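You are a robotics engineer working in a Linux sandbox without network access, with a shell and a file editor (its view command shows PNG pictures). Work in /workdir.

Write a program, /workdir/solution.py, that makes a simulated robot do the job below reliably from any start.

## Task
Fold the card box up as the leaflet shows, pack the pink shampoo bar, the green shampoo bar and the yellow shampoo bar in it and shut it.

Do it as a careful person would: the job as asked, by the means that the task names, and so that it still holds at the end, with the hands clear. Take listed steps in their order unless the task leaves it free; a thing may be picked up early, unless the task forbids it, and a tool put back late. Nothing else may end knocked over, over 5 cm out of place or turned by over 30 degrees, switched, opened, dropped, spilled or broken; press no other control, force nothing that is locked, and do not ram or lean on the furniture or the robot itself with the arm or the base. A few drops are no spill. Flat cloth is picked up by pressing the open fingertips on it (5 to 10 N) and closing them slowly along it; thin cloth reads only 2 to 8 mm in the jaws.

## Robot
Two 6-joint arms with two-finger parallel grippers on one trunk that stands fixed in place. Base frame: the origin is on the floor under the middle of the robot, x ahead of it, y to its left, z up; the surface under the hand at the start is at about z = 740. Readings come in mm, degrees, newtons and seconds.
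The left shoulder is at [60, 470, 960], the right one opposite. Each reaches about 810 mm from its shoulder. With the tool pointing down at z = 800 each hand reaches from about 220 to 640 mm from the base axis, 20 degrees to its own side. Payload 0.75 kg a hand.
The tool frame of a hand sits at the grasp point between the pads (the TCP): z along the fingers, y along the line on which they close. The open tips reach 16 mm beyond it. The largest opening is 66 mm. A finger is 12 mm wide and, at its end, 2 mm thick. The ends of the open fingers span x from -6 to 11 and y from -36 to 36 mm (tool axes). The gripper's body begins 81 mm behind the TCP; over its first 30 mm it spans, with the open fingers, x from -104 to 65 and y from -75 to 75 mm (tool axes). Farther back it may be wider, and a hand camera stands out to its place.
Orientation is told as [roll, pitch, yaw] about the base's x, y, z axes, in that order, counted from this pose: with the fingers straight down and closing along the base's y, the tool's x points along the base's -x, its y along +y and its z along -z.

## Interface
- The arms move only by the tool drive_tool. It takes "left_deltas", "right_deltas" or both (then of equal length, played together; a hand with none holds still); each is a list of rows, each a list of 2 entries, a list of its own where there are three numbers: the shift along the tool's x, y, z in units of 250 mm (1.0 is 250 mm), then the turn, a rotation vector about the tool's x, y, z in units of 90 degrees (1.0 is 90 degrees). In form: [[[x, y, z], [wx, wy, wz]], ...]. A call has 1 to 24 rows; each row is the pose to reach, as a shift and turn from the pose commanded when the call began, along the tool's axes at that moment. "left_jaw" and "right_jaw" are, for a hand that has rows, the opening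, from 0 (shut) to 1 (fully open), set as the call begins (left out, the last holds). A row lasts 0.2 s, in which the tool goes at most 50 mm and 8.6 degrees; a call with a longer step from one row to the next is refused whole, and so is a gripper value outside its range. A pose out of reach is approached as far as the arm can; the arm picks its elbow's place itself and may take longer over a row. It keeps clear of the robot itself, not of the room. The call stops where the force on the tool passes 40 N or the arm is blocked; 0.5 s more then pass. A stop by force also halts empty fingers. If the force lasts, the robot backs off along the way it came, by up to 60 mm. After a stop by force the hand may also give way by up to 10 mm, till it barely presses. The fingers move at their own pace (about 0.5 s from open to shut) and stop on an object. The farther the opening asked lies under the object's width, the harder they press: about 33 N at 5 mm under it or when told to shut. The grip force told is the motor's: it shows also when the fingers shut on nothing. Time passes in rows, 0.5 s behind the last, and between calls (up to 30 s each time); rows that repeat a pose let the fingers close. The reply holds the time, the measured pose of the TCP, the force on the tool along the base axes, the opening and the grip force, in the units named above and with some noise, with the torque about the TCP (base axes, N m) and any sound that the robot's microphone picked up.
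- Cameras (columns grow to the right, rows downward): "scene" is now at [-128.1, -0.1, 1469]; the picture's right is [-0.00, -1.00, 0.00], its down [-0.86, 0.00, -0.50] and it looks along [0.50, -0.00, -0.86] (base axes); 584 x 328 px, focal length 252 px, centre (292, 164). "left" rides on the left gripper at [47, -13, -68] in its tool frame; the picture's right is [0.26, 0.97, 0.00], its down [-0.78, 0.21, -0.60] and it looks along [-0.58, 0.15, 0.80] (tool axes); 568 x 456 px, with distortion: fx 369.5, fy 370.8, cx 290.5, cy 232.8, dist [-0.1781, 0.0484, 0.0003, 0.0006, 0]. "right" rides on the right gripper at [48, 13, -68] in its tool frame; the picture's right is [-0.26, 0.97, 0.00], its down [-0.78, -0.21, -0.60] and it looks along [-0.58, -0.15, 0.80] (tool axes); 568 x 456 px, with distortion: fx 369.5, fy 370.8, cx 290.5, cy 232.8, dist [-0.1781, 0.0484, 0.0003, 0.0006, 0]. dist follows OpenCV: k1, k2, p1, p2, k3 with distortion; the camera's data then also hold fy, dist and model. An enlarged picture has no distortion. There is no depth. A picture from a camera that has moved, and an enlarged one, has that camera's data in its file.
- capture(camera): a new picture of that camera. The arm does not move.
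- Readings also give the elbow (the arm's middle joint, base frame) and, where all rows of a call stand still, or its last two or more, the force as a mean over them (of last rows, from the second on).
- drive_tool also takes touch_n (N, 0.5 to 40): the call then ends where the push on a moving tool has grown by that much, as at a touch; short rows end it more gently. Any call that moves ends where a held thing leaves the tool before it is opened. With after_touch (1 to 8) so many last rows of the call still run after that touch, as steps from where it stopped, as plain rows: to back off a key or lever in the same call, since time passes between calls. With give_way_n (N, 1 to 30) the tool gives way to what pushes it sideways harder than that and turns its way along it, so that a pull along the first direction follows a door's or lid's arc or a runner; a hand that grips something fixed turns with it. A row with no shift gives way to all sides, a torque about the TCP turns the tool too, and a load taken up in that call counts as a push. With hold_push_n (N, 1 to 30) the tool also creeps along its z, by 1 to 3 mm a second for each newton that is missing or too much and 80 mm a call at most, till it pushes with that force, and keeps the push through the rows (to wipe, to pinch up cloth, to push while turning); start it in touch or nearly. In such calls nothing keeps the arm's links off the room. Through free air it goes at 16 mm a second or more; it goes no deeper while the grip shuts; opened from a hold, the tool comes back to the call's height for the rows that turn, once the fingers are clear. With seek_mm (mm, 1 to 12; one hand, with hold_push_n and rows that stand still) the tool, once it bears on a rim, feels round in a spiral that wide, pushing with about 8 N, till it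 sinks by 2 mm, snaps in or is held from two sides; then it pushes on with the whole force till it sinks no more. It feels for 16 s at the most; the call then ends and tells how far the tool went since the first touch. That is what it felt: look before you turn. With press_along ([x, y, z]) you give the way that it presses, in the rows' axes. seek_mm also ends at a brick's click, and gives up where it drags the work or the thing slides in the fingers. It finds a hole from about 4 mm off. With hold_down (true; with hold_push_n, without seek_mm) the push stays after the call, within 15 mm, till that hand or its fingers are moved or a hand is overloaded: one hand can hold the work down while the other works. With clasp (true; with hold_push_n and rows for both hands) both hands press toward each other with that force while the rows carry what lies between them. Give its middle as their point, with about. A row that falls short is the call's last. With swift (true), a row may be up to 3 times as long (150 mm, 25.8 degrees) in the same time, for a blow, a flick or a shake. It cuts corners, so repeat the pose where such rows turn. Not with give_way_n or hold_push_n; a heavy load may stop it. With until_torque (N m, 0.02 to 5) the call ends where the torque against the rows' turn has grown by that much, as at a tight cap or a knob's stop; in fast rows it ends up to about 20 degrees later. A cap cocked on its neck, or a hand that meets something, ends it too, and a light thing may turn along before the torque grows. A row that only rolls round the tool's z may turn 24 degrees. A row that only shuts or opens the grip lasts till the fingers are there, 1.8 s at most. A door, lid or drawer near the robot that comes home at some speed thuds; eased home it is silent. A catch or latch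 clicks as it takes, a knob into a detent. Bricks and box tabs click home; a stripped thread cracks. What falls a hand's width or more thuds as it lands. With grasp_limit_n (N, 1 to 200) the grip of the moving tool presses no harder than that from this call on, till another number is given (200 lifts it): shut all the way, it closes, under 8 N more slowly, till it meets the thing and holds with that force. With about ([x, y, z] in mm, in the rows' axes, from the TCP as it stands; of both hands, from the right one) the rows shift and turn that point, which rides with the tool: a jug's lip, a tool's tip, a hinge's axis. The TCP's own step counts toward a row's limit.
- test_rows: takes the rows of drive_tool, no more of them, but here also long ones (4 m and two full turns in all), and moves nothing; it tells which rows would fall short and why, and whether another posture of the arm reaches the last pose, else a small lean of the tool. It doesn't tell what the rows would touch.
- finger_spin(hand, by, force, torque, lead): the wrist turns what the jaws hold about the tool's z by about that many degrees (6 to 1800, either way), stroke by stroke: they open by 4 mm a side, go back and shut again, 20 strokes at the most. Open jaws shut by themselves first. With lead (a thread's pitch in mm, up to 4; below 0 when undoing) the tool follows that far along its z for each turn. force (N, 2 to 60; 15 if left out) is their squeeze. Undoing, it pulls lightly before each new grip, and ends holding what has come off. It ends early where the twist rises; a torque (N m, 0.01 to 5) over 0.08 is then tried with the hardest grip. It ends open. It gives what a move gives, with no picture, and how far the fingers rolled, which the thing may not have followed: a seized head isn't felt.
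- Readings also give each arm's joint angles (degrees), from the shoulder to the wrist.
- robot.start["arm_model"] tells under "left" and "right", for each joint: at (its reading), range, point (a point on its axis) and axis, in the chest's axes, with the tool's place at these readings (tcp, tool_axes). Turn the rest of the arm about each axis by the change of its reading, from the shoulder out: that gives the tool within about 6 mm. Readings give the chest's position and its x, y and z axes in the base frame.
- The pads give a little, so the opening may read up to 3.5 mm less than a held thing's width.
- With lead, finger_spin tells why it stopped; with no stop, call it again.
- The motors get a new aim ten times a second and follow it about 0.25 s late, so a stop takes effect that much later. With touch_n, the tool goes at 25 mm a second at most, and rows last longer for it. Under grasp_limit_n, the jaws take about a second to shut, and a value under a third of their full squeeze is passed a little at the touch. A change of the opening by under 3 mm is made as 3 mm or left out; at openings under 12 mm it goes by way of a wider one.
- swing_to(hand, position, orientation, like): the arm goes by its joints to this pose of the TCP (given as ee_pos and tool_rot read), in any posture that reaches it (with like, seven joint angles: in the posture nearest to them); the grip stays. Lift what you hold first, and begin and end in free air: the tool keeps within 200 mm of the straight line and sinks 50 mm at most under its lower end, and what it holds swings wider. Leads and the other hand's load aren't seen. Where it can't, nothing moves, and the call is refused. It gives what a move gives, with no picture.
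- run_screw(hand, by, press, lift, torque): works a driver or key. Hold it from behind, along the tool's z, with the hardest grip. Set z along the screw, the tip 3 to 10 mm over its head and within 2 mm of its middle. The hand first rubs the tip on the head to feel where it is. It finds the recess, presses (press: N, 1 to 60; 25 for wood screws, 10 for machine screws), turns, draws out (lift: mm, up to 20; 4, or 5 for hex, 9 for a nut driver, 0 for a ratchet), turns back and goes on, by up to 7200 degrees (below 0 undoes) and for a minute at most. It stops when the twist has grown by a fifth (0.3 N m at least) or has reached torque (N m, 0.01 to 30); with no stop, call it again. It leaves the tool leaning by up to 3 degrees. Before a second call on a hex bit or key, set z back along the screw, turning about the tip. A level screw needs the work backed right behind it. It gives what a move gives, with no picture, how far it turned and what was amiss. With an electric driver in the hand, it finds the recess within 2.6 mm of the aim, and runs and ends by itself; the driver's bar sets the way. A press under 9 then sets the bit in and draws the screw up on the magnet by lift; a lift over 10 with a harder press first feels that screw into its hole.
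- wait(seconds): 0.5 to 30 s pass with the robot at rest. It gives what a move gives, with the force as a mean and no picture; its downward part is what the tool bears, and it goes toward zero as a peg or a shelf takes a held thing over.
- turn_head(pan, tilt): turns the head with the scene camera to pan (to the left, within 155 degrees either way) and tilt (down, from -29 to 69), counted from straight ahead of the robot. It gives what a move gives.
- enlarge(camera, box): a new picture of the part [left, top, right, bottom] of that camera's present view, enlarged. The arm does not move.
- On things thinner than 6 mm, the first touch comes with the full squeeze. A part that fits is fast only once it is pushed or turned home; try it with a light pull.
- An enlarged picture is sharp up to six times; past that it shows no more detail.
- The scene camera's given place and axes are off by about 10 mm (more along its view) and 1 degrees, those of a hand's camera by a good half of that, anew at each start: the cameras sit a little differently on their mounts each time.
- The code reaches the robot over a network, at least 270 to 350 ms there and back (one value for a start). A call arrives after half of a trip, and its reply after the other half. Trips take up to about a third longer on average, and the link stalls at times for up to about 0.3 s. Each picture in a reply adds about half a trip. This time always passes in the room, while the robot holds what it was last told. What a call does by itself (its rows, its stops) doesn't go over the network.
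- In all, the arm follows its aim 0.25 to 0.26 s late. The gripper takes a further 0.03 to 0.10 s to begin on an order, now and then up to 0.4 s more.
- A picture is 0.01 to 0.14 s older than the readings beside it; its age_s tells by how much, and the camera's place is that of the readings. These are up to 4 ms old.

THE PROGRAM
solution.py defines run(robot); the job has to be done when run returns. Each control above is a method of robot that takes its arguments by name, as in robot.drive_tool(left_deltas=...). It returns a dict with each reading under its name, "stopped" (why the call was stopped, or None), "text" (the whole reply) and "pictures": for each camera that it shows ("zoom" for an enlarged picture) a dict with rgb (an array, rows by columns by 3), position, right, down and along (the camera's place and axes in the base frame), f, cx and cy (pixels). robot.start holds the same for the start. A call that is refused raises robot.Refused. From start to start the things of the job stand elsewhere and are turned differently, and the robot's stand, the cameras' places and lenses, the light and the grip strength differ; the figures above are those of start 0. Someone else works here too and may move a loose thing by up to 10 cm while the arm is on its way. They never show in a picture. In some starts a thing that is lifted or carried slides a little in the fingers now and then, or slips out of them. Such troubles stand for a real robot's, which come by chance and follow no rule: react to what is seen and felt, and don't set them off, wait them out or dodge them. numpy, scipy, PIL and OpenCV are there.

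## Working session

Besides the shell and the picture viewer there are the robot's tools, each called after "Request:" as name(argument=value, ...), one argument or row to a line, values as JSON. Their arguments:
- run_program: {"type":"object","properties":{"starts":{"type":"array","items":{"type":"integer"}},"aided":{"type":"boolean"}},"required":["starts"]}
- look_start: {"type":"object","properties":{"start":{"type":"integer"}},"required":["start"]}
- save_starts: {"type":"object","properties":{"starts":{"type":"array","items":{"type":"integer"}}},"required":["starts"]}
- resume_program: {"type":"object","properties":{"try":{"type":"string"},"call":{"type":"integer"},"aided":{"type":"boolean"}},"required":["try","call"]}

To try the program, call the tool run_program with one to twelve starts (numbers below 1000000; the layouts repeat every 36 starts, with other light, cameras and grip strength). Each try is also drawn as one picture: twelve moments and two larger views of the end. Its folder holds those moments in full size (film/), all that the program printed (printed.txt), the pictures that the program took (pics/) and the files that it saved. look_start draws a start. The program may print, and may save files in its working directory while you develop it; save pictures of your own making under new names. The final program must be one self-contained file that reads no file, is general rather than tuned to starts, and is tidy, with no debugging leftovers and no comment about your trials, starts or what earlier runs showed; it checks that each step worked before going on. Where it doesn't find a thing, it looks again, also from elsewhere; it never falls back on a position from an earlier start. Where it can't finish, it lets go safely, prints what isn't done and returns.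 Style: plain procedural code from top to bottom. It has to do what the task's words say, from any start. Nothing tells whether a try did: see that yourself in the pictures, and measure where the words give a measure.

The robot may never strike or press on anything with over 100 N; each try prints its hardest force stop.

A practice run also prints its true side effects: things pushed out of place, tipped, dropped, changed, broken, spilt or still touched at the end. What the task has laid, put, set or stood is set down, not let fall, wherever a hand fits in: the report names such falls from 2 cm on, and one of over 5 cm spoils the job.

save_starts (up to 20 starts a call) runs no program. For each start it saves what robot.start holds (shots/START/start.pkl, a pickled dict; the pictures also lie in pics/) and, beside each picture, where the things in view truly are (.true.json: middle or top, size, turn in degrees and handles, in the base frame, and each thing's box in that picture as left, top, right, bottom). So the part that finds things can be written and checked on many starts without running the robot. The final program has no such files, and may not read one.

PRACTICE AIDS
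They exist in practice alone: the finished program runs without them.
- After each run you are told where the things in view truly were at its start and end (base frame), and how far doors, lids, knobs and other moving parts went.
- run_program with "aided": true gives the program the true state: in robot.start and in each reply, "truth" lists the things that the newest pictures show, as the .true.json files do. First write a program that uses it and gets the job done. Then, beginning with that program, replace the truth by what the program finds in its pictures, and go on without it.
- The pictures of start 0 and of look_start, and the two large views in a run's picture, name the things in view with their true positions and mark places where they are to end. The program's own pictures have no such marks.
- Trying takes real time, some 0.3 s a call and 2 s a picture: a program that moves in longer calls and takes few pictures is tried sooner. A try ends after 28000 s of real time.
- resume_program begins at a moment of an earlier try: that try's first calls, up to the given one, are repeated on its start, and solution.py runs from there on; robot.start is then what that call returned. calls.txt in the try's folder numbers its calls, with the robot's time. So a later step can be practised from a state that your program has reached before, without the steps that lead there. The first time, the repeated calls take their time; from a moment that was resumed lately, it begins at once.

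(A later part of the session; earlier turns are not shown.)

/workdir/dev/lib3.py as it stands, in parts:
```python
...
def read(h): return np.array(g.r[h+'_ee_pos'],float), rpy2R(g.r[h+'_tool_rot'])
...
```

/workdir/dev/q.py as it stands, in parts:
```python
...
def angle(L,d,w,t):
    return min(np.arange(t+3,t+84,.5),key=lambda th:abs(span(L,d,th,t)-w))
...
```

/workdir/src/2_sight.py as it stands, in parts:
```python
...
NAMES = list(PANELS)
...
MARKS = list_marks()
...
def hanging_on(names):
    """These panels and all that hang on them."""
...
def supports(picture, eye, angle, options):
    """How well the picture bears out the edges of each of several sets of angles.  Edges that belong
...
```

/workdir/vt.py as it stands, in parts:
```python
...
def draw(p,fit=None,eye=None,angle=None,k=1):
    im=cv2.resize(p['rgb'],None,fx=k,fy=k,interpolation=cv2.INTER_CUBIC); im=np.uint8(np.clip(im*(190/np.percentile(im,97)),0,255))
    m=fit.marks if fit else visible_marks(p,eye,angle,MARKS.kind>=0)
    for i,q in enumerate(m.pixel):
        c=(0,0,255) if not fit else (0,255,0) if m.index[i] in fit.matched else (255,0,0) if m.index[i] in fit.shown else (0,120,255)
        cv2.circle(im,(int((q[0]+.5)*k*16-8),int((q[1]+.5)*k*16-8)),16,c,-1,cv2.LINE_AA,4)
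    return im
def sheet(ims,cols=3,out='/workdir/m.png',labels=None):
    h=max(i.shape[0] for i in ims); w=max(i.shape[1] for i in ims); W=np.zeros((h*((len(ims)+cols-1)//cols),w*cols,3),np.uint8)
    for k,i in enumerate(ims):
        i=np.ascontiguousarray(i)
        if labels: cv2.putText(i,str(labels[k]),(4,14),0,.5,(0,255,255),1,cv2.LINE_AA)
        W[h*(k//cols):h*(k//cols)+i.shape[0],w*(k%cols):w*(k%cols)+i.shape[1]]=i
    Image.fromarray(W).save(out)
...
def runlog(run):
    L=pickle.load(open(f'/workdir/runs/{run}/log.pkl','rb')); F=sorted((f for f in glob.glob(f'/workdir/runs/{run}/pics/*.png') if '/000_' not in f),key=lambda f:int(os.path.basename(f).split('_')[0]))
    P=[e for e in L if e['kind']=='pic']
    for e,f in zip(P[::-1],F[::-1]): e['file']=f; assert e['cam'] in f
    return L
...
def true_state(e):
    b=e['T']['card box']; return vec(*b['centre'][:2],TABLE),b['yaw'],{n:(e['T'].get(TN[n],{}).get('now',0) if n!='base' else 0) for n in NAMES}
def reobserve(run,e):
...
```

```bash
cd /workdir && cat src/4_fold.py
```

```text
# ---------------------------------------------------------------- working at a crease

def crease_at(hand, u, v, outward, facing=None):
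    """A hand's way of working at a crease.  Its fingers close across the crease; the outer one is on
    the side of the panel that folds.  facing, if given, is the way that the tool's x should point."""
    crease = SimpleNamespace(hand=hand, origin=on_box(u, v, 0), out=along_box(*outward), side=1)
    x = tilted(crease, 0)[:, 0]
    wanted = along_box(*facing) if facing else SHOULDER[hand] - crease.origin
    if x @ wanted < 0:
        crease.side = -1
    return crease


def tilted(crease, tilt):
    """The tool's axes, tilted so that the fingers point outward."""
    return axes(crease.out * sin(tilt) - UP * cos(tilt), crease.side * crease.out)


def inner_tip(crease, x, z, tilt, opening):
    """The pose with the inner fingertip at x outward from the crease and z over the table."""
    return tips_at(crease.origin + crease.out * x + UP * z, tilted(crease, tilt), -crease.side, opening)


def outer_tip(crease, x, z, tilt, opening):
    return tips_at(crease.origin + crease.out * x + UP * z, tilted(crease, tilt), crease.side, opening)


def tip_place(crease, which):
    """Where the inner (-1) or outer (1) fingertip is: outward from the crease, and over the table."""
    d = fingertip(crease.hand, which * crease.side) - crease.origin
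    return vec(d @ crease.out, d[2])


def force(crease, outward, up):
    return crease.out * outward + UP * up


def turned(angle, x, z=0):
    """A point (x outward, z up) of a panel after the panel has turned about its crease."""
    return vec(x * cos(angle) - z * sin(angle), x * sin(angle) + z * cos(angle))


HINGE = vec(0, CARD / 2)


# ---------------------------------------------------------------- moving the box over the table

job = SimpleNamespace(near=0., far=0., obstacles=np.zeros((0, 3)), board_home=None, first_side=0, row=0)
WHOLE, BUILT = (-145, 145, -172, 290, 0), (-104, 104, -80, 290, 0)


def intrusion(p, yaw, room):
    """How deep the board, the bars or the far end of the free table reach into the room that a step
    needs: rectangles (u, u, v, v, height under which things do no harm)."""
    depth = max(0, corners(p, yaw)[:, 0].max() - job.far)
    u, v, z = ((job.obstacles - p) @ rot(UP * yaw)).T
    for u0, u1, v0, v1, height in room:
        depth += np.min([u - u0, u1 - u, v - v0, v1 - v], axis=0)[z > height].max(initial=0)
    return depth


def carried(goal, p, yaw):
    """A pose at the box, were the box moved to another place."""
    R = rot(UP * (yaw - box.yaw))
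    return p + R @ (goal[0] - box.p), R @ goal[1]


def choose_place(wish, poses, room, yaws):
    """The place nearest to a wish where the hands reach these poses and there is room, and its cost."""
    def cost(place):
        p, yaw = place
        stays = 25 * (p is box.p)
        return np.linalg.norm(p[:2] - wish) + 3 * abs(wrap(yaw - 180)) + 20 * intrusion(p, yaw, room) - stays

    def works(place):
        moved = [(hand, *carried(goal, *place)) for hand, goal in poses]
        tips = [p + R @ (0, side * OPEN / 2, TIP) for _, p, R in moved for side in (1, -1)]
        return (all(tip[0] > job.near or tip[2] > TABLE + 15 for tip in tips)
                and all(comfortable(*goal) for goal in moved))

    nearest = max(290, 10 * int(job.near / 10) + 50)
    places = [(vec(x, y, TABLE), yaw) for x in range(nearest, 490, 10) for y in range(-330, 0, 10) for yaw in yaws]
    costs = sorted((cost(place), k) for k, place in enumerate(places + [(box.p, box.yaw)]))
    for value, k in costs:
        place = places[k] if k < len(places) else (box.p, box.yaw)
        if works(place):
            return value, place
    return np.inf, None


def lean_on(hand, point, toward, lean, push, facing=None):
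    """Hold the card down with the shut fingers, which point down and along the box direction toward."""
    crease = crease_at(hand, *point, toward, facing)
    travel(hand, inner_tip(crease, 0, 75, lean, 0), jaw=0, grasp_limit_n=200)
    go(hand, inner_tip(crease, 0, 11, lean, 0))
    press(hand, inner_tip(crease, 0, CARD, lean, 0), push)


def drag(hand, start, by):
    """Slide a thing over the table under a light press at a point of its top."""
    def tip(at):
        outward = (at - SHOULDER[hand]) * (1, 1, 0)
        lean = np.clip(np.linalg.norm(outward) / 6 - 75, 0, 26 if hand == 'right' else 42)
        return tips_at(at, axes(unit(outward) * sin(lean) - UP * cos(lean), np.cross(UP, outward)))

    travel(hand, tip(start + 72 * UP), jaw=0, grasp_limit_n=200)
    go(hand, tip(start + 8 * UP))
    press(hand, tip(start), 7)
    drive(hand, [tip(at) for at in np.linspace(start, start + 1.05 * by, 6)[1:]], push=5 * unit(by) - 7 * UP,
          step=15, hold=1)
    rise(hand, 90)


def shove(hand, start, by, down):
    """Push a thing along with both open fingertips, which lead the hand."""
    fingers = unit(by) * sin(28) - UP * cos(28)
    R = max((axes(fingers, side * np.cross(UP, by)) for side in (1, -1)),
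            key=lambda R: min(leeway(hand, *tips_at(at, R)) for at in (start, start + by)))
    travel(hand, tips_at(start + 75 * UP, R), jaw=OPEN, grasp_limit_n=200)
    go(hand, tips_at(start + 8 * UP, R))
    press(hand, tips_at(start, R), down)
    go(hand, tips_at(start + by, R), push=4 * unit(by) - down * UP, step=8, hold=1)
    go(hand, tips_at(start + by - 12 * unit(by) + 8 * UP, R))
    rise(hand, 80)
    park(hand)


def side_pinch(s, v, facing, radius=28):
    crease, angle = crease_at('right', 96.5 * s, v, (s, 0), (0, facing)), box.angle['side', s]
    return inner_tip(crease, *HINGE + turned(angle, radius), angle - 90, 0)


def carry(p, yaw):
    """Take a raised side by its faces and slide the box to a place.  A half turn goes in two parts,
    with the lid passing on the robot's side."""
    turn = wrap(yaw - box.yaw - 80) + 80
    if turn > 110:
        carry((box.p + p) / 2, box.yaw + turn / 2)
        look()
        return carry(p, yaw)
    ways = []
    for swerve, s, facing, v in itertools.product((0, 25), (1, -1), (1, -1), (30, -20)):
        hold, places = side_pinch(s, v, facing), []
        for share in np.linspace(0, 1, 11)[1:]:
            at, toward = box.p + (p - box.p) * share, box.yaw + turn * share
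            over = max(0, corners(at, toward)[:, 0].max() - job.far - 10)
            places.append((at + vec(swerve * sin(180 * share) - over * (share < 1), 0, 0), toward))
        path = [carried((hold[0] + 2 * UP, hold[1]), *place) for place in places]
        if box.angle['side', s] > 60 and all(comfortable('right', *goal) for goal in [hold] + path):
            rolls = [inverse('right', *goal)[5] for goal in [hold] + path]
            if np.abs(rolls).max() < 170 and np.abs(np.diff(rolls)).max() < 90:
                ways.append((np.abs(rolls).mean() - v + 10 * swerve, side_pinch(s, v, facing, 85), hold, path))
    if not ways:
        raise Trouble('there is no way to move the box')
    _, hover, hold, path = min(ways, key=lambda way: way[0])
    travel('right', hover, jaw=36, grasp_limit_n=200)
    go('right', hold)
    grip('right', 0, 4)
    if not 1 < width('right') < 6:
        raise Trouble('the side was missed')
    drive('right', path + [carried(hold, p, yaw)], step=20, turn=5, hold=1)
    box.p, box.yaw = p, yaw
    grip('right', 30, 2)
    rise('right', 70)


def bring(wish, poses, room):
    """Put the box where the next step can be done, unless it is there already."""
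    handle = max((-1, 1), key=lambda s: box.angle['side', s] > 60)
    _, place = choose_place(wish, poses + [('right', side_pinch(handle, 30, 1))], room, range(160, 211, 10))
    if not place:
        raise Trouble('there is no place for the next step')
    if place[0] is not box.p:
        carry(*place)
        look()
        if np.linalg.norm(box.p - place[0]) > 20 or abs(wrap(box.yaw - place[1])) > 8:
            raise Trouble('the box did not come along')


# ---------------------------------------------------------------- folding a panel up with one hand
#
# The inner fingertip holds the card down beside the crease.  The outer pad is shut against the
# panel's edge, and the hand tilts about the inner tip, which lifts the edge by friction.  The card
# springs part of the way back, so it takes a few strokes; the last one shuts the fingers on the
# upright panel and bends it far enough over to stay square.

def depth_on_pad(length, inset, angle, tilt):
    return length * sin(angle - tilt) - inset * sin(tilt) - CARD / 2 * cos(tilt)


def span(length, inset, angle, tilt):
    """The opening between an inner tip inset from the crease and the edge of a panel at this angle."""
    return (turned(angle - tilt, length, -CARD / 2)[0] + inset * cos(tilt) - CARD / 2 * sin(tilt)
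            - .105 * max(0, depth_on_pad(length, inset, angle, tilt)))


def feel_level(crease, inset):
    """Stand the inner tip on the card and the outer one on the table.  Returns height and tilt."""
    hand, push = crease.hand, force(crease, 0, -19)
    go(hand, inner_tip(crease, -inset, 9, 2, OPEN))
    press(hand, inner_tip(crease, -inset, CARD, 2, OPEN), 19)
    card = tip_place(crease, -1)[1]
    go(hand, outer_tip(crease, OPEN - inset, card - 2.5, -4.5, OPEN), push=push, hold=1, turn=2.5)
    table = tip_place(crease, 1)[1]
    tilt = level = np.degrees((table - card) / OPEN) + .35
    for _ in range(3):
        go(hand, inner_tip(crease, -inset, card, tilt, OPEN), push=push, hold=1, turn=1.5)
        inner, outer = tip_place(crease, -1)[1], tip_place(crease, 1)[1]
        if -.1 < outer - table < .9 and inner - card < .3:
            break
        tilt += level - np.degrees((outer - inner) / OPEN)
    return card, tilt


def stroke(crease, length, angle, top, curl):
    """One stroke on a panel that stands at this angle."""
    hand = crease.hand
    if angle < 6:
        inset = 56 - length
        travel(hand, inner_tip(crease, -inset, 70, 2, OPEN), jaw=OPEN, grasp_limit_n=200)
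        z, level = feel_level(crease, inset)
        angle, top = 0, min(top, 29)
    else:
        inset, level = min(31, 62 - turned(angle, length, -CARD / 2)[0]), 1
        opening = min(OPEN, span(length, inset, angle, level) + 8)
        travel(hand, inner_tip(crease, -inset, 70, level, OPEN), jaw=OPEN, grasp_limit_n=200)
        go(hand, inner_tip(crease, -inset, 9, level, OPEN))
        if opening < OPEN:
            go(hand, inner_tip(crease, -inset, 9, level, opening), jaw=opening, hold=1)
        press(hand, inner_tip(crease, -inset, CARD, level, opening), 19)
        z = tip_place(crease, -1)[1]
    # An outer tip that bears on the table too hard does not slide to the edge: tilting eases it.
    for level in level + vec(0, .7, 1.4, 2.1):
        go(hand, inner_tip(crease, -inset, z, level, span(length, inset, angle, level)), jaw=0, grasp_limit_n=9,
           push=force(crease, -1.5, -19), hold=6, still=True)
        if angle or width(hand) < 60.5:
            break
    inset = width(hand) - span(length, 0, angle, level)
    crease.origin = crease.origin + crease.out * (tip_place(crease, -1)[0] + inset)
    depth = max(1, depth_on_pad(length, inset, angle, level))

    def lifted(tilt):
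        return np.degrees(np.arcsin(min(1, (depth + inset * sin(tilt) + CARD / 2 * cos(tilt)) / length)))

    def opening_at(tilt):
        return span(length, inset, tilt + min(62, lifted(tilt)), tilt) - tilt / 20

    drive(hand, [inner_tip(crease, -inset, z, tilt, opening_at(tilt)) for tilt in np.linspace(level, top, 15)[1:]],
          jaw=opening_at(top) - 7, push=force(crease, -3, -19), hold=1)
    opening = width(hand)
    if curl and angle > 35 and (lifted(top) > 55 or opening < opening_at(top) - 6):
        while opening > curl + 1 and width(hand) < opening + 4:
            opening = max(curl, opening - 6)
            go(hand, inner_tip(crease, -inset, z, top, opening + 1), jaw=opening - 2, grasp_limit_n=22,
               push=force(crease, -5, -17), hold=1, still=True)
    call('wait', seconds=3)
    first = min(OPEN, width(hand) + 4)
    for opening in np.linspace(first, OPEN, int((OPEN - first + 7.5) / 8) + 1):
        go(hand, inner_tip(crease, -inset, z, top, opening), jaw=opening, push=force(crease, 0, -9), still=True)
    drive(hand, [inner_tip(crease, -inset, 30, top, OPEN), inner_tip(crease, 8 - inset, 70, 0, OPEN)])


def stroke_poses(u, v, outward, length, top):
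    """The poses of a stroke that ask most of the right arm."""
    crease = crease_at('right', u, v, outward)
    return ([('right', inner_tip(crease, length - 54, CARD, -5, OPEN))]
            + [('right', inner_tip(crease, -31, CARD, top - less, 30)) for less in (0, 8, 16)])


def look_at_crease(u, v, outward):
    R = tilted(crease_at('right', u, v, outward), 0)
    look(*[((u + outward[0] * x, v + outward[1] * x, 15), rot(UP * turn) @ R) for x, turn in ((10, 0), (30, 20))])


def fold_up(name, u, v, outward, length, target, top, curl):
    """Stroke a panel until it stands at the target angle, or nearly so after several full strokes."""
    full = 0
    for strokes in itertools.count():
        angle = box.angle[name]
        if angle >= target - 1.5 * full:
            return
        if strokes == 12:
            raise Trouble(f'the panel stays at {angle:.0f} degrees')
        full += angle > target - 10
        expect(sweep(name, max(-2, angle - 16), min(108, angle + 70)))
        for ear in hanging_on([name]) - {name}:
            if angle > 30:
                expect(sweep(ear, -14, 0))
        stroke(crease_at('right', u, v, outward), length, angle, top, curl)
        look_at_crease(u, v, outward)


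def side_poses(s):
    return stroke_poses(96.5 * s, 0, (s, 0), 45, 42)


def raise_side(s):
    fold_up(('side', s), 96.5 * s, 0, (s, 0), 45, 86.5, 42, 5)


def raise_first_side():
    """Slide the blank to where one of its sides can be raised, and raise that."""
    look()
    plans = []
    for s in (1, -1):
        cost, place = choose_place((340, -200), side_poses(s), [WHOLE], [box.yaw])
        plans.append((cost + 50 * (along_box(s, 0)[0] < 0) - 3 * box.angle['side', s], s, place))
    _, job.first_side, place = min(plans, key=lambda plan: plan[0])
    if not place:
        raise Trouble('there is no place to begin')
    if place[0] is not box.p:
        drag('right', on_box(0, 20, CARD), place[0] - box.p)
        box.p = place[0]
        look()
    raise_side(job.first_side)


def raise_other_side():
    """With the first side as a handle, turn the blank square for the other."""
    look()
    bring((375, -215), side_poses(-job.first_side), [WHOLE])
    raise_side(-job.first_side)


# ---------------------------------------------------------------- the four ears

EARS = [('back ear', -1), ('front ear', -1), ('back ear', 1), ('front ear', 1)]
EAR_GOAL = {'back ear': 90, 'front ear': 88.5}


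def ear_pose(ear, angle, height, flip):
    """The pose that pinches an ear by its faces, from above, when it stands at this angle."""
    s, end = ear[1], 1 if ear[0] == 'back ear' else -1
    up = along_box(s * cos(89), 0, sin(89))
    out = along_box(0, end) * cos(angle) + along_box(-s * sin(89), 0, cos(89)) * sin(angle)
    at = on_box(96.5 * s, 68.2 * end, CARD / 2) + up * height + out * 38
    return tips_at(at, axes(-up, np.cross(-up, flip * out)))


def turn_ear(ear, farthest):
    """Pinch an ear, turn it well past square, and let it go where it is to stand."""
    def room(flip):
        poses = [ear_pose(ear, angle, 37, flip) for angle in np.linspace(-10, 168, 16)]
        least = min(leeway('right', *goal) for goal in poses)
        smooth = least > 0 and np.abs(np.diff([inverse('right', *goal) for goal in poses], axis=0)).max() < 40
        return min(12, least) + flip / 10 if smooth else -99

    flip, start, goal = max((1, -1), key=room), box.angle[ear], EAR_GOAL[ear[0]]
    expect(sweep(ear, start - 16, 104))
    travel('right', ear_pose(ear, start, 78, flip), jaw=44, grasp_limit_n=200)
    go('right', ear_pose(ear, start, 37, flip))
    grip('right', 0, 4)
    if width('right') > 1:
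        for a, b, rest in ((start, farthest, 15), (farthest, goal, 0)):
            arc = np.linspace(a, b, int(abs(b - a) / 7) + 2)[1:]
            drive('right', [ear_pose(ear, angle, 37, flip) for angle in arc], turn=8, hold=rest)
        box.angle[ear] = goal
        expect(sweep(ear, 56, 104))
    grip('right', 20, 2)
    rise('right', 50)


def fold_ears():
    """The left hand holds the blank down while the right one turns the ears in."""
    look()
    holder = inner_tip(crease_at('left', -10, -155, (0, 1)), 0, CARD, 32, 0)
    poses = [('right', ear_pose(ear, angle, 37, 1)) for ear in EARS for angle in (0, 80, 160)]
    bring((372, -215), poses + [('left', holder)], [WHOLE, (-45, 25, -205, -150, 12)])
    lean_on('left', (-10, -155), (0, 1), 32, 14, (1, 0))
    farthest = {ear: 161 if ear[0] == 'back ear' else 156 for ear in EARS}
    for _ in range(4):
        amiss = [ear for ear in EARS if abs(box.angle[ear] - EAR_GOAL[ear[0]]) > 3.5]
        if not amiss:
            rise('left', 80)
            park('left')
            return
        for ear in amiss:
            short = EAR_GOAL[ear[0]] - box.angle[ear]
            if 0 < short < 20:
                farthest[ear] = min(170, farthest[ear] + 1.7 * short)
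            turn_ear(ear, farthest[ear] if short > 0 else 70 + 2 * short)
        look()
    raise Trouble('the ears do not stand square')
```

```bash
cd /workdir && sed -n '/==== STEP 1 /,$p' runs/122_start237/dbg.txt | cut -c1-150 | head -14; sed -n '/==== STEP 3 /,/==== STEP 6/p' runs/122_start241/dbg.txt | cut -c1-190 | head -70
```

```text
 63  129s ==== STEP 1 raise one side
 64  129s OBS head ok 0 -4 0.1 at 367,-77,153
 64  129s > drag right [359.4 -91.4 743. ] [ -28.4 -126.4    0. ]
 72  167s OBS head ok 1 -4 -0.1 at 344,-193,149
 88  202s OBS head ok 1 -5 -0.1 at 344,-193,149 s- 2/2
103  237s OBS head ok 1 -5 -0.2 at 342,-193,149 s- 62/20
125  283s OBS head ok 1 -4 -0.0 at 341,-193,149 s- 73/10 f- -4/nan? b- -3/0?
127  288s OBS right ok 1 -4 -0.1 at 341,-193,149 s- 73/10 f- -4/0 b- -3/0?
129  290s OBS right ok -0 -4 -0.1 at 341,-193,149 s- 73/10 f- -4/0 b- -0/0
153  341s OBS head ok 1 -4 -0.2 at 342,-194,149 s- 74/10 f- -3/nan? b- -3/0?
155  346s OBS right ok 1 -4 -0.3 at 342,-194,149 s- 74/10 f- -4/0 b- -3/0?
157  349s OBS right ok 0 -3 -0.3 at 342,-194,149 s- 74/10 f- -4/0 b- -0/0
182  402s OBS head ok 1 -5 0.6 at 341,-196,148 s- 74/10 f- -2/nan? b- -3/0?
184  407s OBS right ok 1 -4 0.4 at 341,-196,148 s- 74/10 f- -2/0? b- -3/0?
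242  536s ==== STEP 3 fold the ears in
243  536s OBS head ok -6 4 -1.1 at 409,-211,169 b+ -2/-33
243  536s > carry 180 [ 370. -220.  740.]
252  556s OBS head ok -5 5 -0.8 at 368,-218,180 f+ 1/-33 b+ -2/-33
256  567s > turn_ear ('back ear', -1) 161
264  589s > turn_ear ('front ear', -1) 156
272  612s > turn_ear ('back ear', 1) 161
280  635s > turn_ear ('front ear', 1) 156
288  654s OBS head ok -5 5 -0.7 at 368,-218,180 s+ 92/84 f+ 83/-25 b+ 89/90 f- 88/87 b- 89/91
288  654s > turn_ear ('front ear', 1) 164.5
296  671s OBS head ok -5 5 -0.7 at 368,-218,180 s+ 92/84 f+ 83/-25
296  671s > turn_ear ('front ear', 1) 170
304  688s OBS head ok -5 5 -0.7 at 368,-218,180 s+ 92/84 f+ 83/-25
304  688s > turn_ear ('front ear', 1) 170
312  705s OBS head ok -5 5 -0.7 at 368,-218,180 s+ 92/84 f+ 83/-25?
314  711s OBS right ok -3 5 -0.5 at 368,-218,180 s+ 92/84 f+ 83/-25?
316  715s OBS right ok -6 6 -0.6 at 368,-218,180 s+ 92/84 f+ 83/-25?
317  719s TROUBLE the ears do not stand square ['fold_ears:1320']
317  719s > let_go
324  731s ==== STEP 3 fold the ears in
325  731s OBS head ok -4 4 -0.5 at 368,-216,180 s+ 92/84
328  742s > turn_ear ('front ear', 1) 165.2
336  758s OBS head ok -5 5 -0.5 at 368,-216,180 s+ 92/84 f+ 85/-25
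336  758s > turn_ear ('front ear', 1) 170
344  776s OBS head ok -5 5 -0.5 at 368,-216,180 s+ 92/84 f+ 84/-25
344  776s > turn_ear ('front ear', 1) 170
352  793s OBS head ok -5 5 -0.5 at 368,-216,180 s+ 92/84 f+ 84/-25
352  793s > turn_ear ('front ear', 1) 170
360  809s OBS head ok -5 5 -0.5 at 368,-216,180 s+ 92/84 f+ 84/-25?
362  816s OBS right ok -3 5 -0.4 at 368,-216,180 s+ 92/84 f+ 84/-25?
364  820s OBS right ok -5 5 -0.5 at 368,-216,180 s+ 92/84 f+ 84/-25?
365  823s TROUBLE the ears do not stand square ['fold_ears:1320']
365  823s > let_go
372  836s ==== STEP 3 fold the ears in
373  836s OBS head ok -4 5 -1.2 at 367,-212,181 s+ 92/84
376  847s > turn_ear ('front ear', 1) 163.2
384  863s OBS head ok -5 5 -1.3 at 367,-212,181 s+ 92/84 f+ 85/-25
384  863s > turn_ear ('front ear', 1) 169.5
392  880s OBS head ok -5 5 -1.3 at 367,-212,181 s+ 92/84 f+ 84/-25
392  880s > turn_ear ('front ear', 1) 170
400  897s OBS head ok -5 5 -1.3 at 367,-212,181 s+ 92/84 f+ 84/-25
400  897s > turn_ear ('front ear', 1) 170
408  914s OBS head ok -5 5 -1.3 at 367,-212,181 s+ 92/84 f+ 85/-25
408  914s TROUBLE the ears do not stand square ['fold_ears:1320']
408  914s > let_go
415  927s ==== STEP 3 fold the ears in
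416  927s OBS head ok -4 5 -1.1 at 367,-209,181 s+ 92/84
419  938s > turn_ear ('front ear', 1) 162.3
427  954s OBS head ok -5 5 -1.1 at 367,-209,181 s+ 92/84 f+ 85/-25?
429  960s OBS right ok -3 5 -1.0 at 367,-209,181 s+ 92/84 f+ 85/-25?
431  965s OBS right ok -6 6 -1.0 at 367,-209,181 s+ 92/84 f+ 85/-25?
432  968s > turn_ear ('front ear', 1) 168.8
440  984s OBS head ok -4 5 -1.1 at 367,-209,181 s+ 92/84 f+ 84/-26
440  984s > turn_ear ('front ear', 1) 170
448 1000s OBS head ok -5 5 -1.1 at 367,-209,181 s+ 92/84 f+ 85/-26
451 1009s ==== STEP 4 bend the inner wall
452 1009s OBS head ok -5 5 -0.8 at 366,-206,181 s+ 92/84
467 1046s OBS head ok -5 5 -1.1 at 365,-213,181 T 3/nan? s+ 92/84
469 1052s OBS right ok -5 4 -0.6 at 365,-213,181 T 3/6? s+ 92/84 f+ 85/-26
471 1055s OBS right ok -6 5 -0.8 at 365,-213,181 T 3/6? s+ 92/84 f+ 85/-26
487 1094s OBS head ok -4 5 -0.9 at 365,-219,181 T 5/nan? s+ 92/84
489 1100s OBS right ok -3 4 -0.5 at 365,-219,181 T 5/10? s+ 92/84 f+ 85/-26
491 1103s OBS right ok -5 5 -0.7 at 365,-219,181 T 5/10? s+ 92/84 f+ 85/-26
509 1145s OBS head ok -5 5 -0.6 at 363,-226,181 T 9/nan? s+ 92/84
511 1150s OBS right ok -5 5 -0.4 at 363,-226,181 T 9/13? s+ 92/84 f+ 85/-26
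513 1153s OBS right ok -6 6 -0.5 at 363,-226,181 T 9/13? s+ 92/84 f+ 85/-26
519 1171s OBS left ok -5 5 -0.4 at 363,-226,181 s+ 92/84 f+ 85/-26
530 1198s OBS head ok -5 5 -1.1 at 361,-229,182 T 67/nan? s+ 92/84
532 1204s OBS right ok -5 6 -0.7 at 361,-229,182 T 67/66? s+ 92/84 f+ 85/-26
534 1207s OBS right ok -6 7 -0.9 at 361,-229,182 T 67/66? s+ 92/84 f+ 85/-26
```

```bash
cd /workdir && sed -n '/==== STEP 5 /,/==== STEP 7/p' runs/122_start241/dbg.txt | cut -c1-150 | head -40; tail -1 runs/122_start*/dbg.txt | grep -v '^$' | paste - - | cut -c1-170;  sed -n '/==== STEP 1 /,/==== STEP 3/p' runs/122_start241/dbg.txt | cut -c1-150 | head -40; ls runs/*/log.pkl | wc -l; nproc
```

```text
535 1212s ==== STEP 5 roll the front wall over
536 1212s OBS head ok -5 5 -1.0 at 361,-229,182 s+ 92/84
536 1212s > carry 180 [350. -90. 740.]
545 1235s OBS head ok -7 5 -1.0 at 346,-86,180
550 1249s OBS left ok -9 5 -1.1 at 346,-86,180 f+ 85/-26
550 1249s > stand_front_wall
561 1273s > roll_over 12.9
568 1284s    STOP stopped in row 7 (left hand): the force on the tool passed its limit at 40 N (the readings are from after the 
568 1284s TROUBLE the left hand was stopped: stopped in row 7 (left hand): the force on the tool passed its limit at 40 N (the readings are from after
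568 1284s > let_go
580 1307s ==== STEP 5 roll the front wall over
581 1307s OBS head ok -7 5 -0.6 at 347,-93,181 F 54/nan? T 85/nan? I 65/nan?
583 1313s OBS right ok -4 5 -0.5 at 347,-93,181 F 54/nan? T 85/67? I 65/6? s+ 92/82
585 1317s OBS right ok -8 6 -0.7 at 347,-93,181 F 54/52 T 85/67 I 65/6 s+ 92/82 f+ 85/-33
586 1323s > carry 180 [350. -90. 740.]
595 1345s OBS head ok -7 5 -1.2 at 346,-84,180
600 1359s OBS left ok -7 6 -1.1 at 347,-83,180 T 85/67 I 65/6 f+ 85/-32
600 1359s > stand_front_wall
605 1369s > roll_over 9.8
619 1397s    SOUND heard: click, click
628 1415s OBS head ok -6 4 -0.6 at 350,-84,178 F 91/nan T 82/nan I 97/nan
628 1415s ==== STEP 6 fold the far wing
629 1415s OBS head ok -6 4 -0.6 at 350,-84,178
629 1415s > carry 180 [ 370. -120.  740.]
638 1438s OBS head ok -7 6 -1.1 at 365,-114,181
654 1477s OBS head ok -7 5 -0.6 at 359,-115,180 w- 23/20?
656 1482s OBS right ok -5 6 -0.0 at 359,-115,180 w- 23/20?
658 1485s OBS right ok -5 5 -0.3 at 359,-115,180 w- 14/20?
673 1524s OBS head ok -7 6 -0.9 at 358,-115,180 w- 42/51?
675 1529s OBS right ok -5 7 -0.6 at 358,-115,180 w- 50/51
698 1579s OBS head ok -6 6 -1.1 at 357,-115,180 w- 95/95
698 1579s ==== STEP 7 fold the near wing
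 63  134s ==== STEP 1 raise one side
 64  134s OBS head ok -7 2 -0.4 at 290,-9,164
 64  134s > drag right [290.9 -32.3 743. ] [  43.4 -186.9    0. ]
 72  170s OBS head ok -7 2 -0.7 at 342,-188,154
 87  203s OBS head ok -7 2 -0.8 at 342,-188,154 s- 16/17
100  234s OBS head ok -6 1 -0.9 at 339,-189,154 s- 50/41?
102  239s OBS right ok -5 3 -0.8 at 339,-189,154 s- 38/41
109  259s    STOP stopped in row 2 (right hand): the held thing left the tool; the commanded pose is now the measured one
111  262s    STOP stopped in row 2 (right hand): the held thing left the tool; the commanded pose is now the measured one
127  289s OBS head ok -7 2 -0.8 at 333,-185,154 s- 85/84 f- -0/-0 b- -0/-0
151  336s OBS head ok -6 2 -0.6 at 330,-185,154 s- 88/88 f- -10/-10 b- -10/-10
151  336s ==== STEP 2 raise the other side
152  336s OBS head ok -7 2 -0.6 at 330,-185,154
152  336s > carry 170 [ 390. -220.  740.]
161  358s OBS head ok -6 4 -0.5 at 388,-212,170
176  392s OBS head ok -5 4 -0.5 at 389,-211,170 s+ 18/18
189  424s OBS head ok -5 4 -0.6 at 390,-211,170 s+ 42/42
195  441s    STOP stopped in row 2 (right hand): the held thing left the tool; the commanded pose is now the measured one
197  445s    STOP stopped in row 2 (right hand): the held thing left the tool; the commanded pose is now the measured one
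212  471s OBS head ok -5 4 -0.8 at 405,-210,169 s+ 80/82 f+ -2/nan b+ -0/-1
237  522s OBS head ok -6 4 -1.1 at 409,-211,169 s+ 92/93 f+ 1/nan? b+ -0/-33?
239  527s OBS right ok -4 4 -0.8 at 409,-211,169 f+ 1/-33? b+ -2/-33
241  530s OBS right ok -4 4 -0.7 at 409,-211,169 f+ 1/-33? b+ -2/-33
242  536s ==== STEP 3 fold the ears in
191
2tail: option used in invalid context -- 1
```

```bash
cd /workdir && for f in runs/122_start*/dbg.txt; do echo -n "$f "; tail -n1 $f; done | cut -c1-170; export OMP_NUM_THREADS=1 OPENBLAS_NUM_THREADS=1; python3 mv.py 122_start241 213 236 s+ f+ b+ box | cut -c1-150; python3 - <<'E'
import glob,re,collections
c=collections.Counter()
for f in sorted(glob.glob('/workdir/runs/*/dbg.txt')):
    n=int(f.split('/')[-2].split('_')[0])
    if n<85: continue
    t=open(f).read().splitlines(); bad=[]
    for l in t:
        if 'OBS' in l and ' ok ' in l:
            for m in re.finditer(r' (\w[+-]?) (-?\d+)/(-?\d+)(\??)',l):
                if abs(int(m[2])-int(m[3]))>12 and not m[4] and m[1] not in 'TI': bad.append(l[:3]+':'+m[0])
    if bad: print(f.split('/')[-2],len(bad),bad[:3])
E
```

```text
runs/122_start232/dbg.txt 762 1686s END F 89 T 92 I 87 B 88 L 95 P 84 s+ 90 w+ 93 f+ 90 b+ 89 s- 90 w- 93 f- 90 b- 89
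runs/122_start233/dbg.txt 749 1682s END F 89 T 87 I 92 B 87 L 93 P 87 s+ 89 w+ 95 f+ 90 b+ 91 s- 90 w- 94 f- 90 b- 91
runs/122_start234/dbg.txt 773 1640s END F 89 T 92 I 87 B 87 L 95 P 85 s+ 90 w+ 94 f+ 90 b+ 90 s- 90 w- 96 f- 90 b- 90
runs/122_start235/dbg.txt 783 1732s END F 89 T 90 I 89 B 87 L 95 P 84 s+ 90 w+ 96 f+ 90 b+ 89 s- 90 w- 94 f- 90 b- 89
runs/122_start236/dbg.txt 856 1888s END F 89 T 90 I 89 B 87 L 94 P 86 s+ 90 w+ 95 f+ 90 b+ 90 s- 90 w- 96 f- 90 b- 90
runs/122_start237/dbg.txt 1417 2913s END F 0 T -0 I -0 B -0 L 0 P 0 s+ 0 w+ 0 f+ 0 b+ 0 s- 9 w- 0 f- -0 b- 0
runs/122_start238/dbg.txt 828 1763s END F 89 T 93 I 86 B 87 L 95 P 84 s+ 90 w+ 96 f+ 90 b+ 89 s- 90 w- 95 f- 90 b- 89
runs/122_start239/dbg.txt 768 1671s END F 89 T 94 I 85 B 88 L 95 P 84 s+ 90 w+ 94 f+ 90 b+ 91 s- 90 w- 96 f- 90 b- 91
runs/122_start240/dbg.txt 745 1675s END F 89 T 90 I 89 B 88 L 94 P 85 s+ 90 w+ 97 f+ 90 b+ 91 s- 90 w- 96 f- 90 b- 91
runs/122_start241/dbg.txt 973 2109s END F 89 T 90 I 89 B 87 L 95 P 84 s+ 91 w+ 96 f+ -69 b+ 89 s- 90 w- 95 f- 90 b- 89
runs/122_start242/dbg.txt 884 1961s END F 89 T 94 I 86 B 87 L 94 P 86 s+ 90 w+ 96 f+ 90 b+ 90 s- 90 w- 92 f- 90 b- 90
runs/122_start243/dbg.txt 784 1756s END F 89 T 91 I 88 B 34 L -0 P 68 s+ 90 w+ 94 f+ 90 b+ 90 s- 89 w- 96 f- 90 b- 90
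214 r stroke:1163      tip  100   -3  69.9 err   2  -2 -0.7 w 65.8 f  0 s+ 82 f+ -1 b+ -1 box 5 -4 1 t0
215 r stroke:1164      tip  101   -1   7.7 err   3  -1 -1.9 w 65.8 f  0 s+ 82 f+ -1 b+ -1 box 5 -4 1 t0
216 r stroke:1166      tip   87   -1   8.1 err  -1  -1 -1.3 w 44.8 f  0 s+ 82 f+ -1 b+ -1 box 5 -4 1 t0
217 r stroke:1167      tip   86   -1   3.3 err  -2  -1 -0.1 w 45.0 f  1 s+ 82 f+ -1 b+ -1 box 5 -4 1 t0
218 r stroke:1171      tip   82   -1   3.0 err  -2  -1 -0.3 w 35.8 f  8 s+ 92 f+ -1 b+ -1 box 6 -4 1 t0
219 r stroke:1185      tip   75   -0  14.1 err  -4  -0 -2.2 w 30.8 f  0 s+ 124 f+ -1 b+ -1 box 6 -4 1 t0
220 r stroke:1191      tip   73    0  10.9 err   0   0 -0.7 w 21.1 f  1 s+ 136 f+ -3 b+ -3 box 5 -4 1 t0
221 r stroke:1191      tip   73    0  10.6 err   2   0  0.9 w 16.9 f  9 s+ 142 f+ -9 b+ -9 box 5 -4 1 t0
222 r stroke:1191      tip   73    0  10.4 err   5   0  2.6 w 15.3 f 11 s+ 144 f+ -16 b+ -16 box 5 -4 1 t0
223 r stroke:1191      tip   72   -1  11.3 err   5  -1  5.5 w  9.5 f 11 s+ 147 f+ -24 b+ -24 box 2 -5 1 t0
224 r stroke:1191      tip   70   -1   9.5 err   4  -1  4.3 w  8.5 f  9 s+ 154 f+ -48 b+ -48 box 2 -5 1 t0
226 r stroke:1196      tip   70   -1   8.5 err   1  -1  0.9 w 12.9 f  0 s+ 152 f+ -55 b+ -55 box 1 -5 1 t0
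227 r stroke:1196      tip   72   -1  10.8 err   0  -1  0.7 w 19.7 f  0 s+ 135 f+ -33 b+ -33 box 1 -5 1 t0
228 r stroke:1196      tip   75   -1  13.0 err   0  -1  0.4 w 26.8 f  0 s+ 122 f+ -33 b+ -33 box 1 -5 1 t0
229 r stroke:1196      tip   77   -1  15.4 err   0  -1  0.3 w 33.7 f  0 s+ 113 f+ -33 b+ -33 box 1 -5 1 t0
230 r stroke:1196      tip   80   -1  18.0 err   0  -1  0.3 w 41.4 f  0 s+ 103 f+ -33 b+ -33 box 1 -5 1 t0
231 r stroke:1196      tip   83   -1  20.6 err   0  -1  0.4 w 49.3 f  0 s+ 93 f+ -33 b+ -33 box 1 -5 1 t0
232 r stroke:1196      tip   86   -1  22.8 err   0  -1  0.2 w 56.1 f  0 s+ 93 f+ -33 b+ -33 box 1 -5 1 t0
233 r stroke:1196      tip   88   -1  25.5 err   0  -1  0.3 w 63.9 f  0 s+ 93 f+ -33 b+ -33 box 1 -5 1 t0
234 r stroke:1197      tip  105   -0  70.4 err   0  -0  0.4 w 66.0 f  0 s+ 93 f+ -33 b+ -33 box 1 -4 1 t0
235 r look:928         tip   92  -20 162.3 err   0   2 -1.8 w 66.0 f  0 s+ 93 f+ -33 b+ -33 box 1 -4 1 t0
236 r look:928         tip   46  270 274.8 err   1   0  0.8 w 66.0 f  0 s+ 93 f+ nan b+ -33 box 1 -4 1 t0
085_start10 19 ['527: w+ 38/55', '642: L 1/15', '644: L 1/15']
085_start11 4 ['351: s+ 28/42', '641: w+ 8/24', '654: w+ 36/52']
085_start17 9 ['178: b+ -10/-34', '193: b+ -10/-34', '206: b+ -10/-34']
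085_start2 29 ['502: w+ 9/22', '597: P 9/26', '662: L 10/27']
085_start28 22 ['527: w+ 6/22', '696: B 23/9', '696: L 8/29']
085_start3 11 ['538: w+ 7/23', '610: P 8/23', '675: P 72/58']
085_start4 1 ['512: w+ 9/22']
085_start5 37 ['481: w+ 10/24', '494: w+ 35/51', '605: L 9/29']
085_start8 1 ['501: w+ 10/24']
085_start9 2 ['523: w+ 13/27', '537: w+ 41/55']
086_start13 1 ['496: w+ 8/23']
086_start14 17 ['693: P 7/29', '742: L 14/-1', '747: L 14/-1']
086_start16 9 ['208: s+ 28/41', '222: s+ 45/61', '518: w+ -1/14']
086_start17 12 ['161: b+ -8/-37', '176: b+ -8/-37', '189: b+ -8/-37']
086_start18 1 ['557: w+ 45/58']
086_start20 6 ['538: w+ 27/43', '597: P 5/23', '770: B 29/46']
086_start21 10 ['476: w+ 10/23', '612: L 14/-2', '614: L 14/-2']
086_start24 2 ['494: w+ 25/40', '586: P 5/26']
086_start27 2 ['518: w+ 12/25', '531: w+ 39/55']
087_start0 6 ['549: w+ 10/25', '715: B 22/37', '715: L 25/-1']
087_start1 2 [' 93: s- 25/40', '487: w+ 10/24']
087_start12 11 ['530: w+ 44/58', '678: B 21/38', '678: L 25/-1']
087_start14 1 ['622: w+ 45/58']
087_start15 24 ['573: w+ 10/24', '586: w+ 39/54', '695: B 22/38']
087_start19 2 ['195: s+ 29/42', '570: w+ 11/26']
087_start22 7 ['826: L 24/-1', '847: L 24/-1', '850: L 24/-1']
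087_start23 1 ['483: w+ 41/56']
087_start27 2 ['496: w+ 12/25', '510: w+ 38/54']
087_start7 2 ['462: w+ 43/57', '507: P 7/23']
089_start19 1 ['583: w+ 41/54']
089_start20 4 ['239: f+ 1/-24', '248: f+ 1/-24', '516: w+ 12/25']
089_start22 1 ['599: P 5/25']
089_start25 1 ['536: P 2/24']
089_start29 1 ['671: P 5/28']
089_start33 1 ['535: w+ 41/55']
089_start34 2 ['575: w+ 44/60', '669: F 89/52']
089_start5 2 ['496: w+ 13/27', '509: w+ 38/52']
093_start149 1 ['435: w+ 11/24']
093_start151 1 ['472: w+ 10/24']
093_start155 2 ['522: w+ 8/23', '580: P 7/23']
093_start156 1 ['509: w+ 11/25']
093_start157 4 ['175: s+ 25/38', '189: s+ 43/56', '473: w+ 9/25']
093_start159 1 ['510: w+ 23/40']
093_start161 8 ['182: b+ -11/-38', '197: b+ -11/-38', '211: b+ -11/-38']
093_start170 1 ['559: w+ 45/58']
093_start174 2 ['103: s- 65/43', '498: w+ 10/23']
093_start177 3 ['309: s+ 22/37', '714: w+ 11/24', '727: w+ 39/52']
093_start178 2 ['544: w+ 24/37', '602: P 5/24']
102_start184 1 ['638: P 6/23']
102_start188 3 ['537: w+ 11/25', '551: w+ 33/55', '616: P 5/24']
102_start190 2 ['499: w+ 10/23', '513: w+ 33/50']
102_start194 4 ['548: w+ 3/17', '564: w+ 20/35', '579: w+ 42/56']
102_start196 1 ['513: w+ 42/55']
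102_start198 1 ['591: w+ 12/25']
102_start201 2 ['568: w+ 9/22', '582: w+ 37/50']
102_start203 1 ['566: w+ 43/58']
102_start204 2 ['525: w+ 11/24', '539: w+ 40/53']
110_start223 17 ['276: b+ -1/-24', '278: b+ -1/-24', '287: b+ -1/-24']
110_start226 2 ['503: w+ 39/54', '565: P 7/23']
110_start227 2 ['538: w+ 8/24', '695: P 6/30']
110_start228 1 ['612: w+ 15/30']
122_start232 1 ['501: w+ 9/23']
122_start233 6 ['171: b+ -9/-34', '186: b+ -9/-34', '199: b+ -9/-34']
122_start235 5 ['191: s+ 28/41', '206: s+ 44/59', '503: w+ 8/23']
122_start237 144 ['103: s- 62/20', '125: s- 73/10', '127: s- 73/10']
122_start239 1 [' 95: s- 22/36']
122_start240 2 ['487: w+ 10/23', '501: w+ 34/50']
122_start241 37 ['239: b+ -2/-33', '241: b+ -2/-33', '243: b+ -2/-33']
122_start242 14 ['521: w+ 10/24', '674: B 19/38', '674: L 25/-0']
122_start243 10 ['535: w+ 31/52', '615: P 5/23', '685: B 17/37']
```

```bash
cd /workdir && export OMP_NUM_THREADS=1 OPENBLAS_NUM_THREADS=1; cat > t51.py <<'E'
"t51.py RUN:n:NAME ... score curves over the full range"
from vt import *
SN={'F':'front','T':'top','I':'inner','B':'back','L':'lid','P':'flap'}
for s in (1,-1): SN.update({v+'+-'[s<0]:(k,s) for k,v in (('side','s'),('wing','w'),('front ear','f'),('back ear','b'))})
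ims=[]
for a in sys.argv[1:]:
    run,n,name=a.split(':'); name=SN[name]; L=runlog(run); e=[e for e in L if e['kind']=='pic' and e['n']==int(n)][0]
    t0=time.time(); q,ok,fits=reobserve(run,e); fit=fits[-1]; t1=time.time()
    tr=true_state(e)[2]
    opts=[{name:x} for x in range(-60,112,4)] if 'ear' in str(name) else [{name:x} for x in range(-2,112,3)]
    sc=supports(q,fit.eye,fit.angle,opts)
    own=lambda i:np.isin(MARKS.panel[i],[NAMES.index(k) for k in hanging_on([name])]).sum()
    print(a,e['cam'],'est %.0f true %.0f shown %d matched %d q %.2f  %.1fs'%(fit.angle[name],tr[name],own(fit.shown),own(fit.matched),fit.quality,t1-t0))
    print('  ',' '.join('%d:%.0f'%(o[name],s) for o,s in zip(opts,sc)))
    ims.append(draw(q,fit))
sheet(ims,cols=2)
E
python3 t51.py 122_start237:103:s- 122_start237:125:s- 122_start237:127:s- 122_start241:237:f+ 122_start241:239:f+ 122_start241:288:f+ 122_start241:314:f+ 122_start241:316:f+; python3 mv.py 122_start241 277 296 f+ s+ | cut -c1-120
```

```text
122_start237:103:s- zoom est 62 true 20 shown 50 matched 38 q 0.85  0.4s
   -2:-4 1:-4 4:-1 7:5 10:12 13:19 16:19 19:19 22:20 25:20 28:19 31:18 34:16 37:15 40:14 43:15 46:16 49:19 52:21 55:22 58:23 61:23 64:23 67:23 70:19 73:10 76:1 79:-5 82:-8 85:-8 88:-9 91:-10 94:-11 97:-11 100:-11 103:-12 106:-13 109:-13
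122_start237:125:s- zoom est 73 true 10 shown 50 matched 37 q 0.86  0.4s
   -2:-7 1:2 4:26 7:34 10:35 13:35 16:31 19:22 22:9 25:2 28:-1 31:-3 34:-3 37:-3 40:-4 43:-4 46:-3 49:-3 52:-2 55:1 58:8 61:17 64:25 67:31 70:33 73:34 76:33 79:26 82:5 85:-4 88:-4 91:-5 94:-7 97:-9 100:-8 103:-9 106:-12 109:-12
122_start237:127:s- right est 73 true 10 shown 43 matched 2 q 0.40  0.2s
   -2:-5 1:-6 4:-7 7:-11 10:-14 13:-12 16:-10 19:-9 22:-9 25:-10 28:-11 31:-12 34:-9 37:-9 40:-10 43:-11 46:-12 49:-13 52:-13 55:-15 58:-14 61:-16 64:-17 67:-18 70:-17 73:-16 76:-15 79:-16 82:-15 85:-16 88:-16 91:-14 94:2 97:-3 100:-14 103:-13 106:-14 109:-11
122_start241:237:f+ zoom est 1 true -33 shown 10 matched 1 q 0.82  0.4s
   -60:-4 -56:-3 -52:-2 -48:1 -44:5 -40:14 -36:24 -32:19 -28:4 -24:-2 -20:-6 -16:-7 -12:-6 -8:-5 -4:-3 0:-2 4:-4 8:-3 12:-3 16:-3 20:-3 24:-3 28:-3 32:-3 36:-3 40:-3 44:-3 48:-3 52:-3 56:-3 60:-3 64:-3 68:-3 72:-2 76:-3 80:-3 84:-3 88:-3 92:-1 96:-0 100:-1 104:-3 108:-3
122_start241:239:f+ right est -4 true -33 shown 17 matched 4 q 0.70  0.2s
   -60:-2 -56:-0 -52:-2 -48:-0 -44:2 -40:13 -36:23 -32:24 -28:13 -24:-0 -20:-4 -16:-5 -12:-7 -8:-6 -4:-2 0:-2 4:-2 8:-2 12:-2 16:-2 20:-1 24:-1 28:-2 32:-3 36:-3 40:-3 44:-3 48:-3 52:-3 56:-3 60:-3 64:-3 68:-3 72:-3 76:-3 80:-3 84:-3 88:-3 92:-3 96:-3 100:-3 104:-3 108:-3
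122_start241:288:f+ zoom est 83 true -25 shown 9 matched 5 q 0.84  0.6s
   -60:-4 -56:-4 -52:-4 -48:-3 -44:-3 -40:-1 -36:-1 -32:1 -28:25 -24:18 -20:0 -16:-5 -12:-5 -8:-6 -4:-2 0:-2 4:-3 8:-4 12:-3 16:-3 20:-3 24:-4 28:-3 32:-3 36:-3 40:-3 44:-3 48:-3 52:-3 56:-3 60:-3 64:-3 68:-3 72:-2 76:-1 80:1 84:2 88:-2 92:-4 96:-3 100:-3 104:-3 108:-3
122_start241:314:f+ right est 82 true -25 shown 9 matched 1 q 0.74  0.2s
   -60:-1 -56:-0 -52:-0 -48:-2 -44:-1 -40:-0 -36:2 -32:5 -28:4 -24:-2 -20:-2 -16:-2 -12:-2 -8:-2 -4:-2 0:-2 4:-4 8:-3 12:-3 16:-3 20:-1 24:-1 28:2 32:0 36:-1 40:-2 44:-2 48:-2 52:-3 56:-3 60:-3 64:-2 68:-2 72:-2 76:-2 80:-2 84:-2 88:-1 92:-1 96:-1 100:-1 104:-3 108:-2
122_start241:316:f+ right est 79 true -25 shown 6 matched 0 q 0.65  0.2s
   -60:-2 -56:-2 -52:-3 -48:-2 -44:-1 -40:-0 -36:1 -32:8 -28:12 -24:-1 -20:-5 -16:-7 -12:-8 -8:-7 -4:0 0:1 4:0 8:0 12:0 16:0 20:0 24:0 28:0 32:0 36:0 40:0 44:0 48:0 52:0 56:0 60:0 64:0 68:0 72:0 76:-1 80:-2 84:-3 88:-3 92:-3 96:-3 100:-3 104:-3 108:-2
277 r turn_ear:1293    tip   85   31  38.7 err   1  -1 -0.0 w  2.0 f 22 s+ 88 f+ -33
278 r turn_ear:1293    tip   59   68  39.4 err  -0   0  0.2 w  2.0 f 22 s+ 89 f+ -33
279 r turn_ear:1296    tip   58   68  40.3 err  -1   0  1.1 w 20.0 f  0 s+ 89 f+ -33
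280 r turn_ear:1297    tip   58   67  91.2 err  -1  -1  0.9 w 20.0 f  0 s+ 89 f+ -33
281 r turn_ear:1287    tip   96 -105  79.2 err  -1   1 -0.3 w 44.0 f  0 s+ 89 f+ -33
282 r turn_ear:1288    tip   98 -107  41.2 err   2  -1  2.7 w 44.2 f  0 s+ 79 f+ -25
283 r turn_ear:1289    tip  107 -114  41.9 err  10  -7  3.4 w  0.0 f 17 s+ 91 f+ -16
284 r turn_ear:1296    tip  107 -113  42.3 err  10  -7  3.8 w 20.0 f  0 s+ 84 f+ -20
285 r turn_ear:1297    tip  105 -114  92.4 err  -2  -1  0.0 w 20.0 f  0 s+ 84 f+ -25
286 r look:928         tip   97 -131 198.6 err  -1  -1  1.7 w 20.0 f  0 s+ 84 f+ -25
287 r look:928         tip   60  246 275.1 err   1  -2  1.1 w 65.9 f  0 s+ 84 f+ -25
289 r turn_ear:1287    tip   58  -72  79.5 err  -2   1 -0.7 w 43.9 f  0 s+ 84 f+ -25
290 r turn_ear:1288    tip   59  -71  39.2 err  -1   2  0.1 w 43.9 f  0 s+ 84 f+ -25
291 r turn_ear:1289    tip   59  -70  37.1 err  -0   2 -2.0 w  0.0 f 16 s+ 84 f+ -25
292 r turn_ear:1296    tip   60  -70  36.9 err   0   2 -2.2 w 20.0 f  0 s+ 84 f+ -25
293 r turn_ear:1297    tip   59  -70  87.0 err  -1   0  0.0 w 20.0 f  0 s+ 84 f+ -25
294 r look:928         tip   47  -86 191.6 err  -0  -0  2.3 w 20.0 f  0 s+ 84 f+ -25
295 r look:928         tip   60  247 274.5 err   0  -1  0.5 w 65.8 f  0 s+ 84 f+ -25
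```

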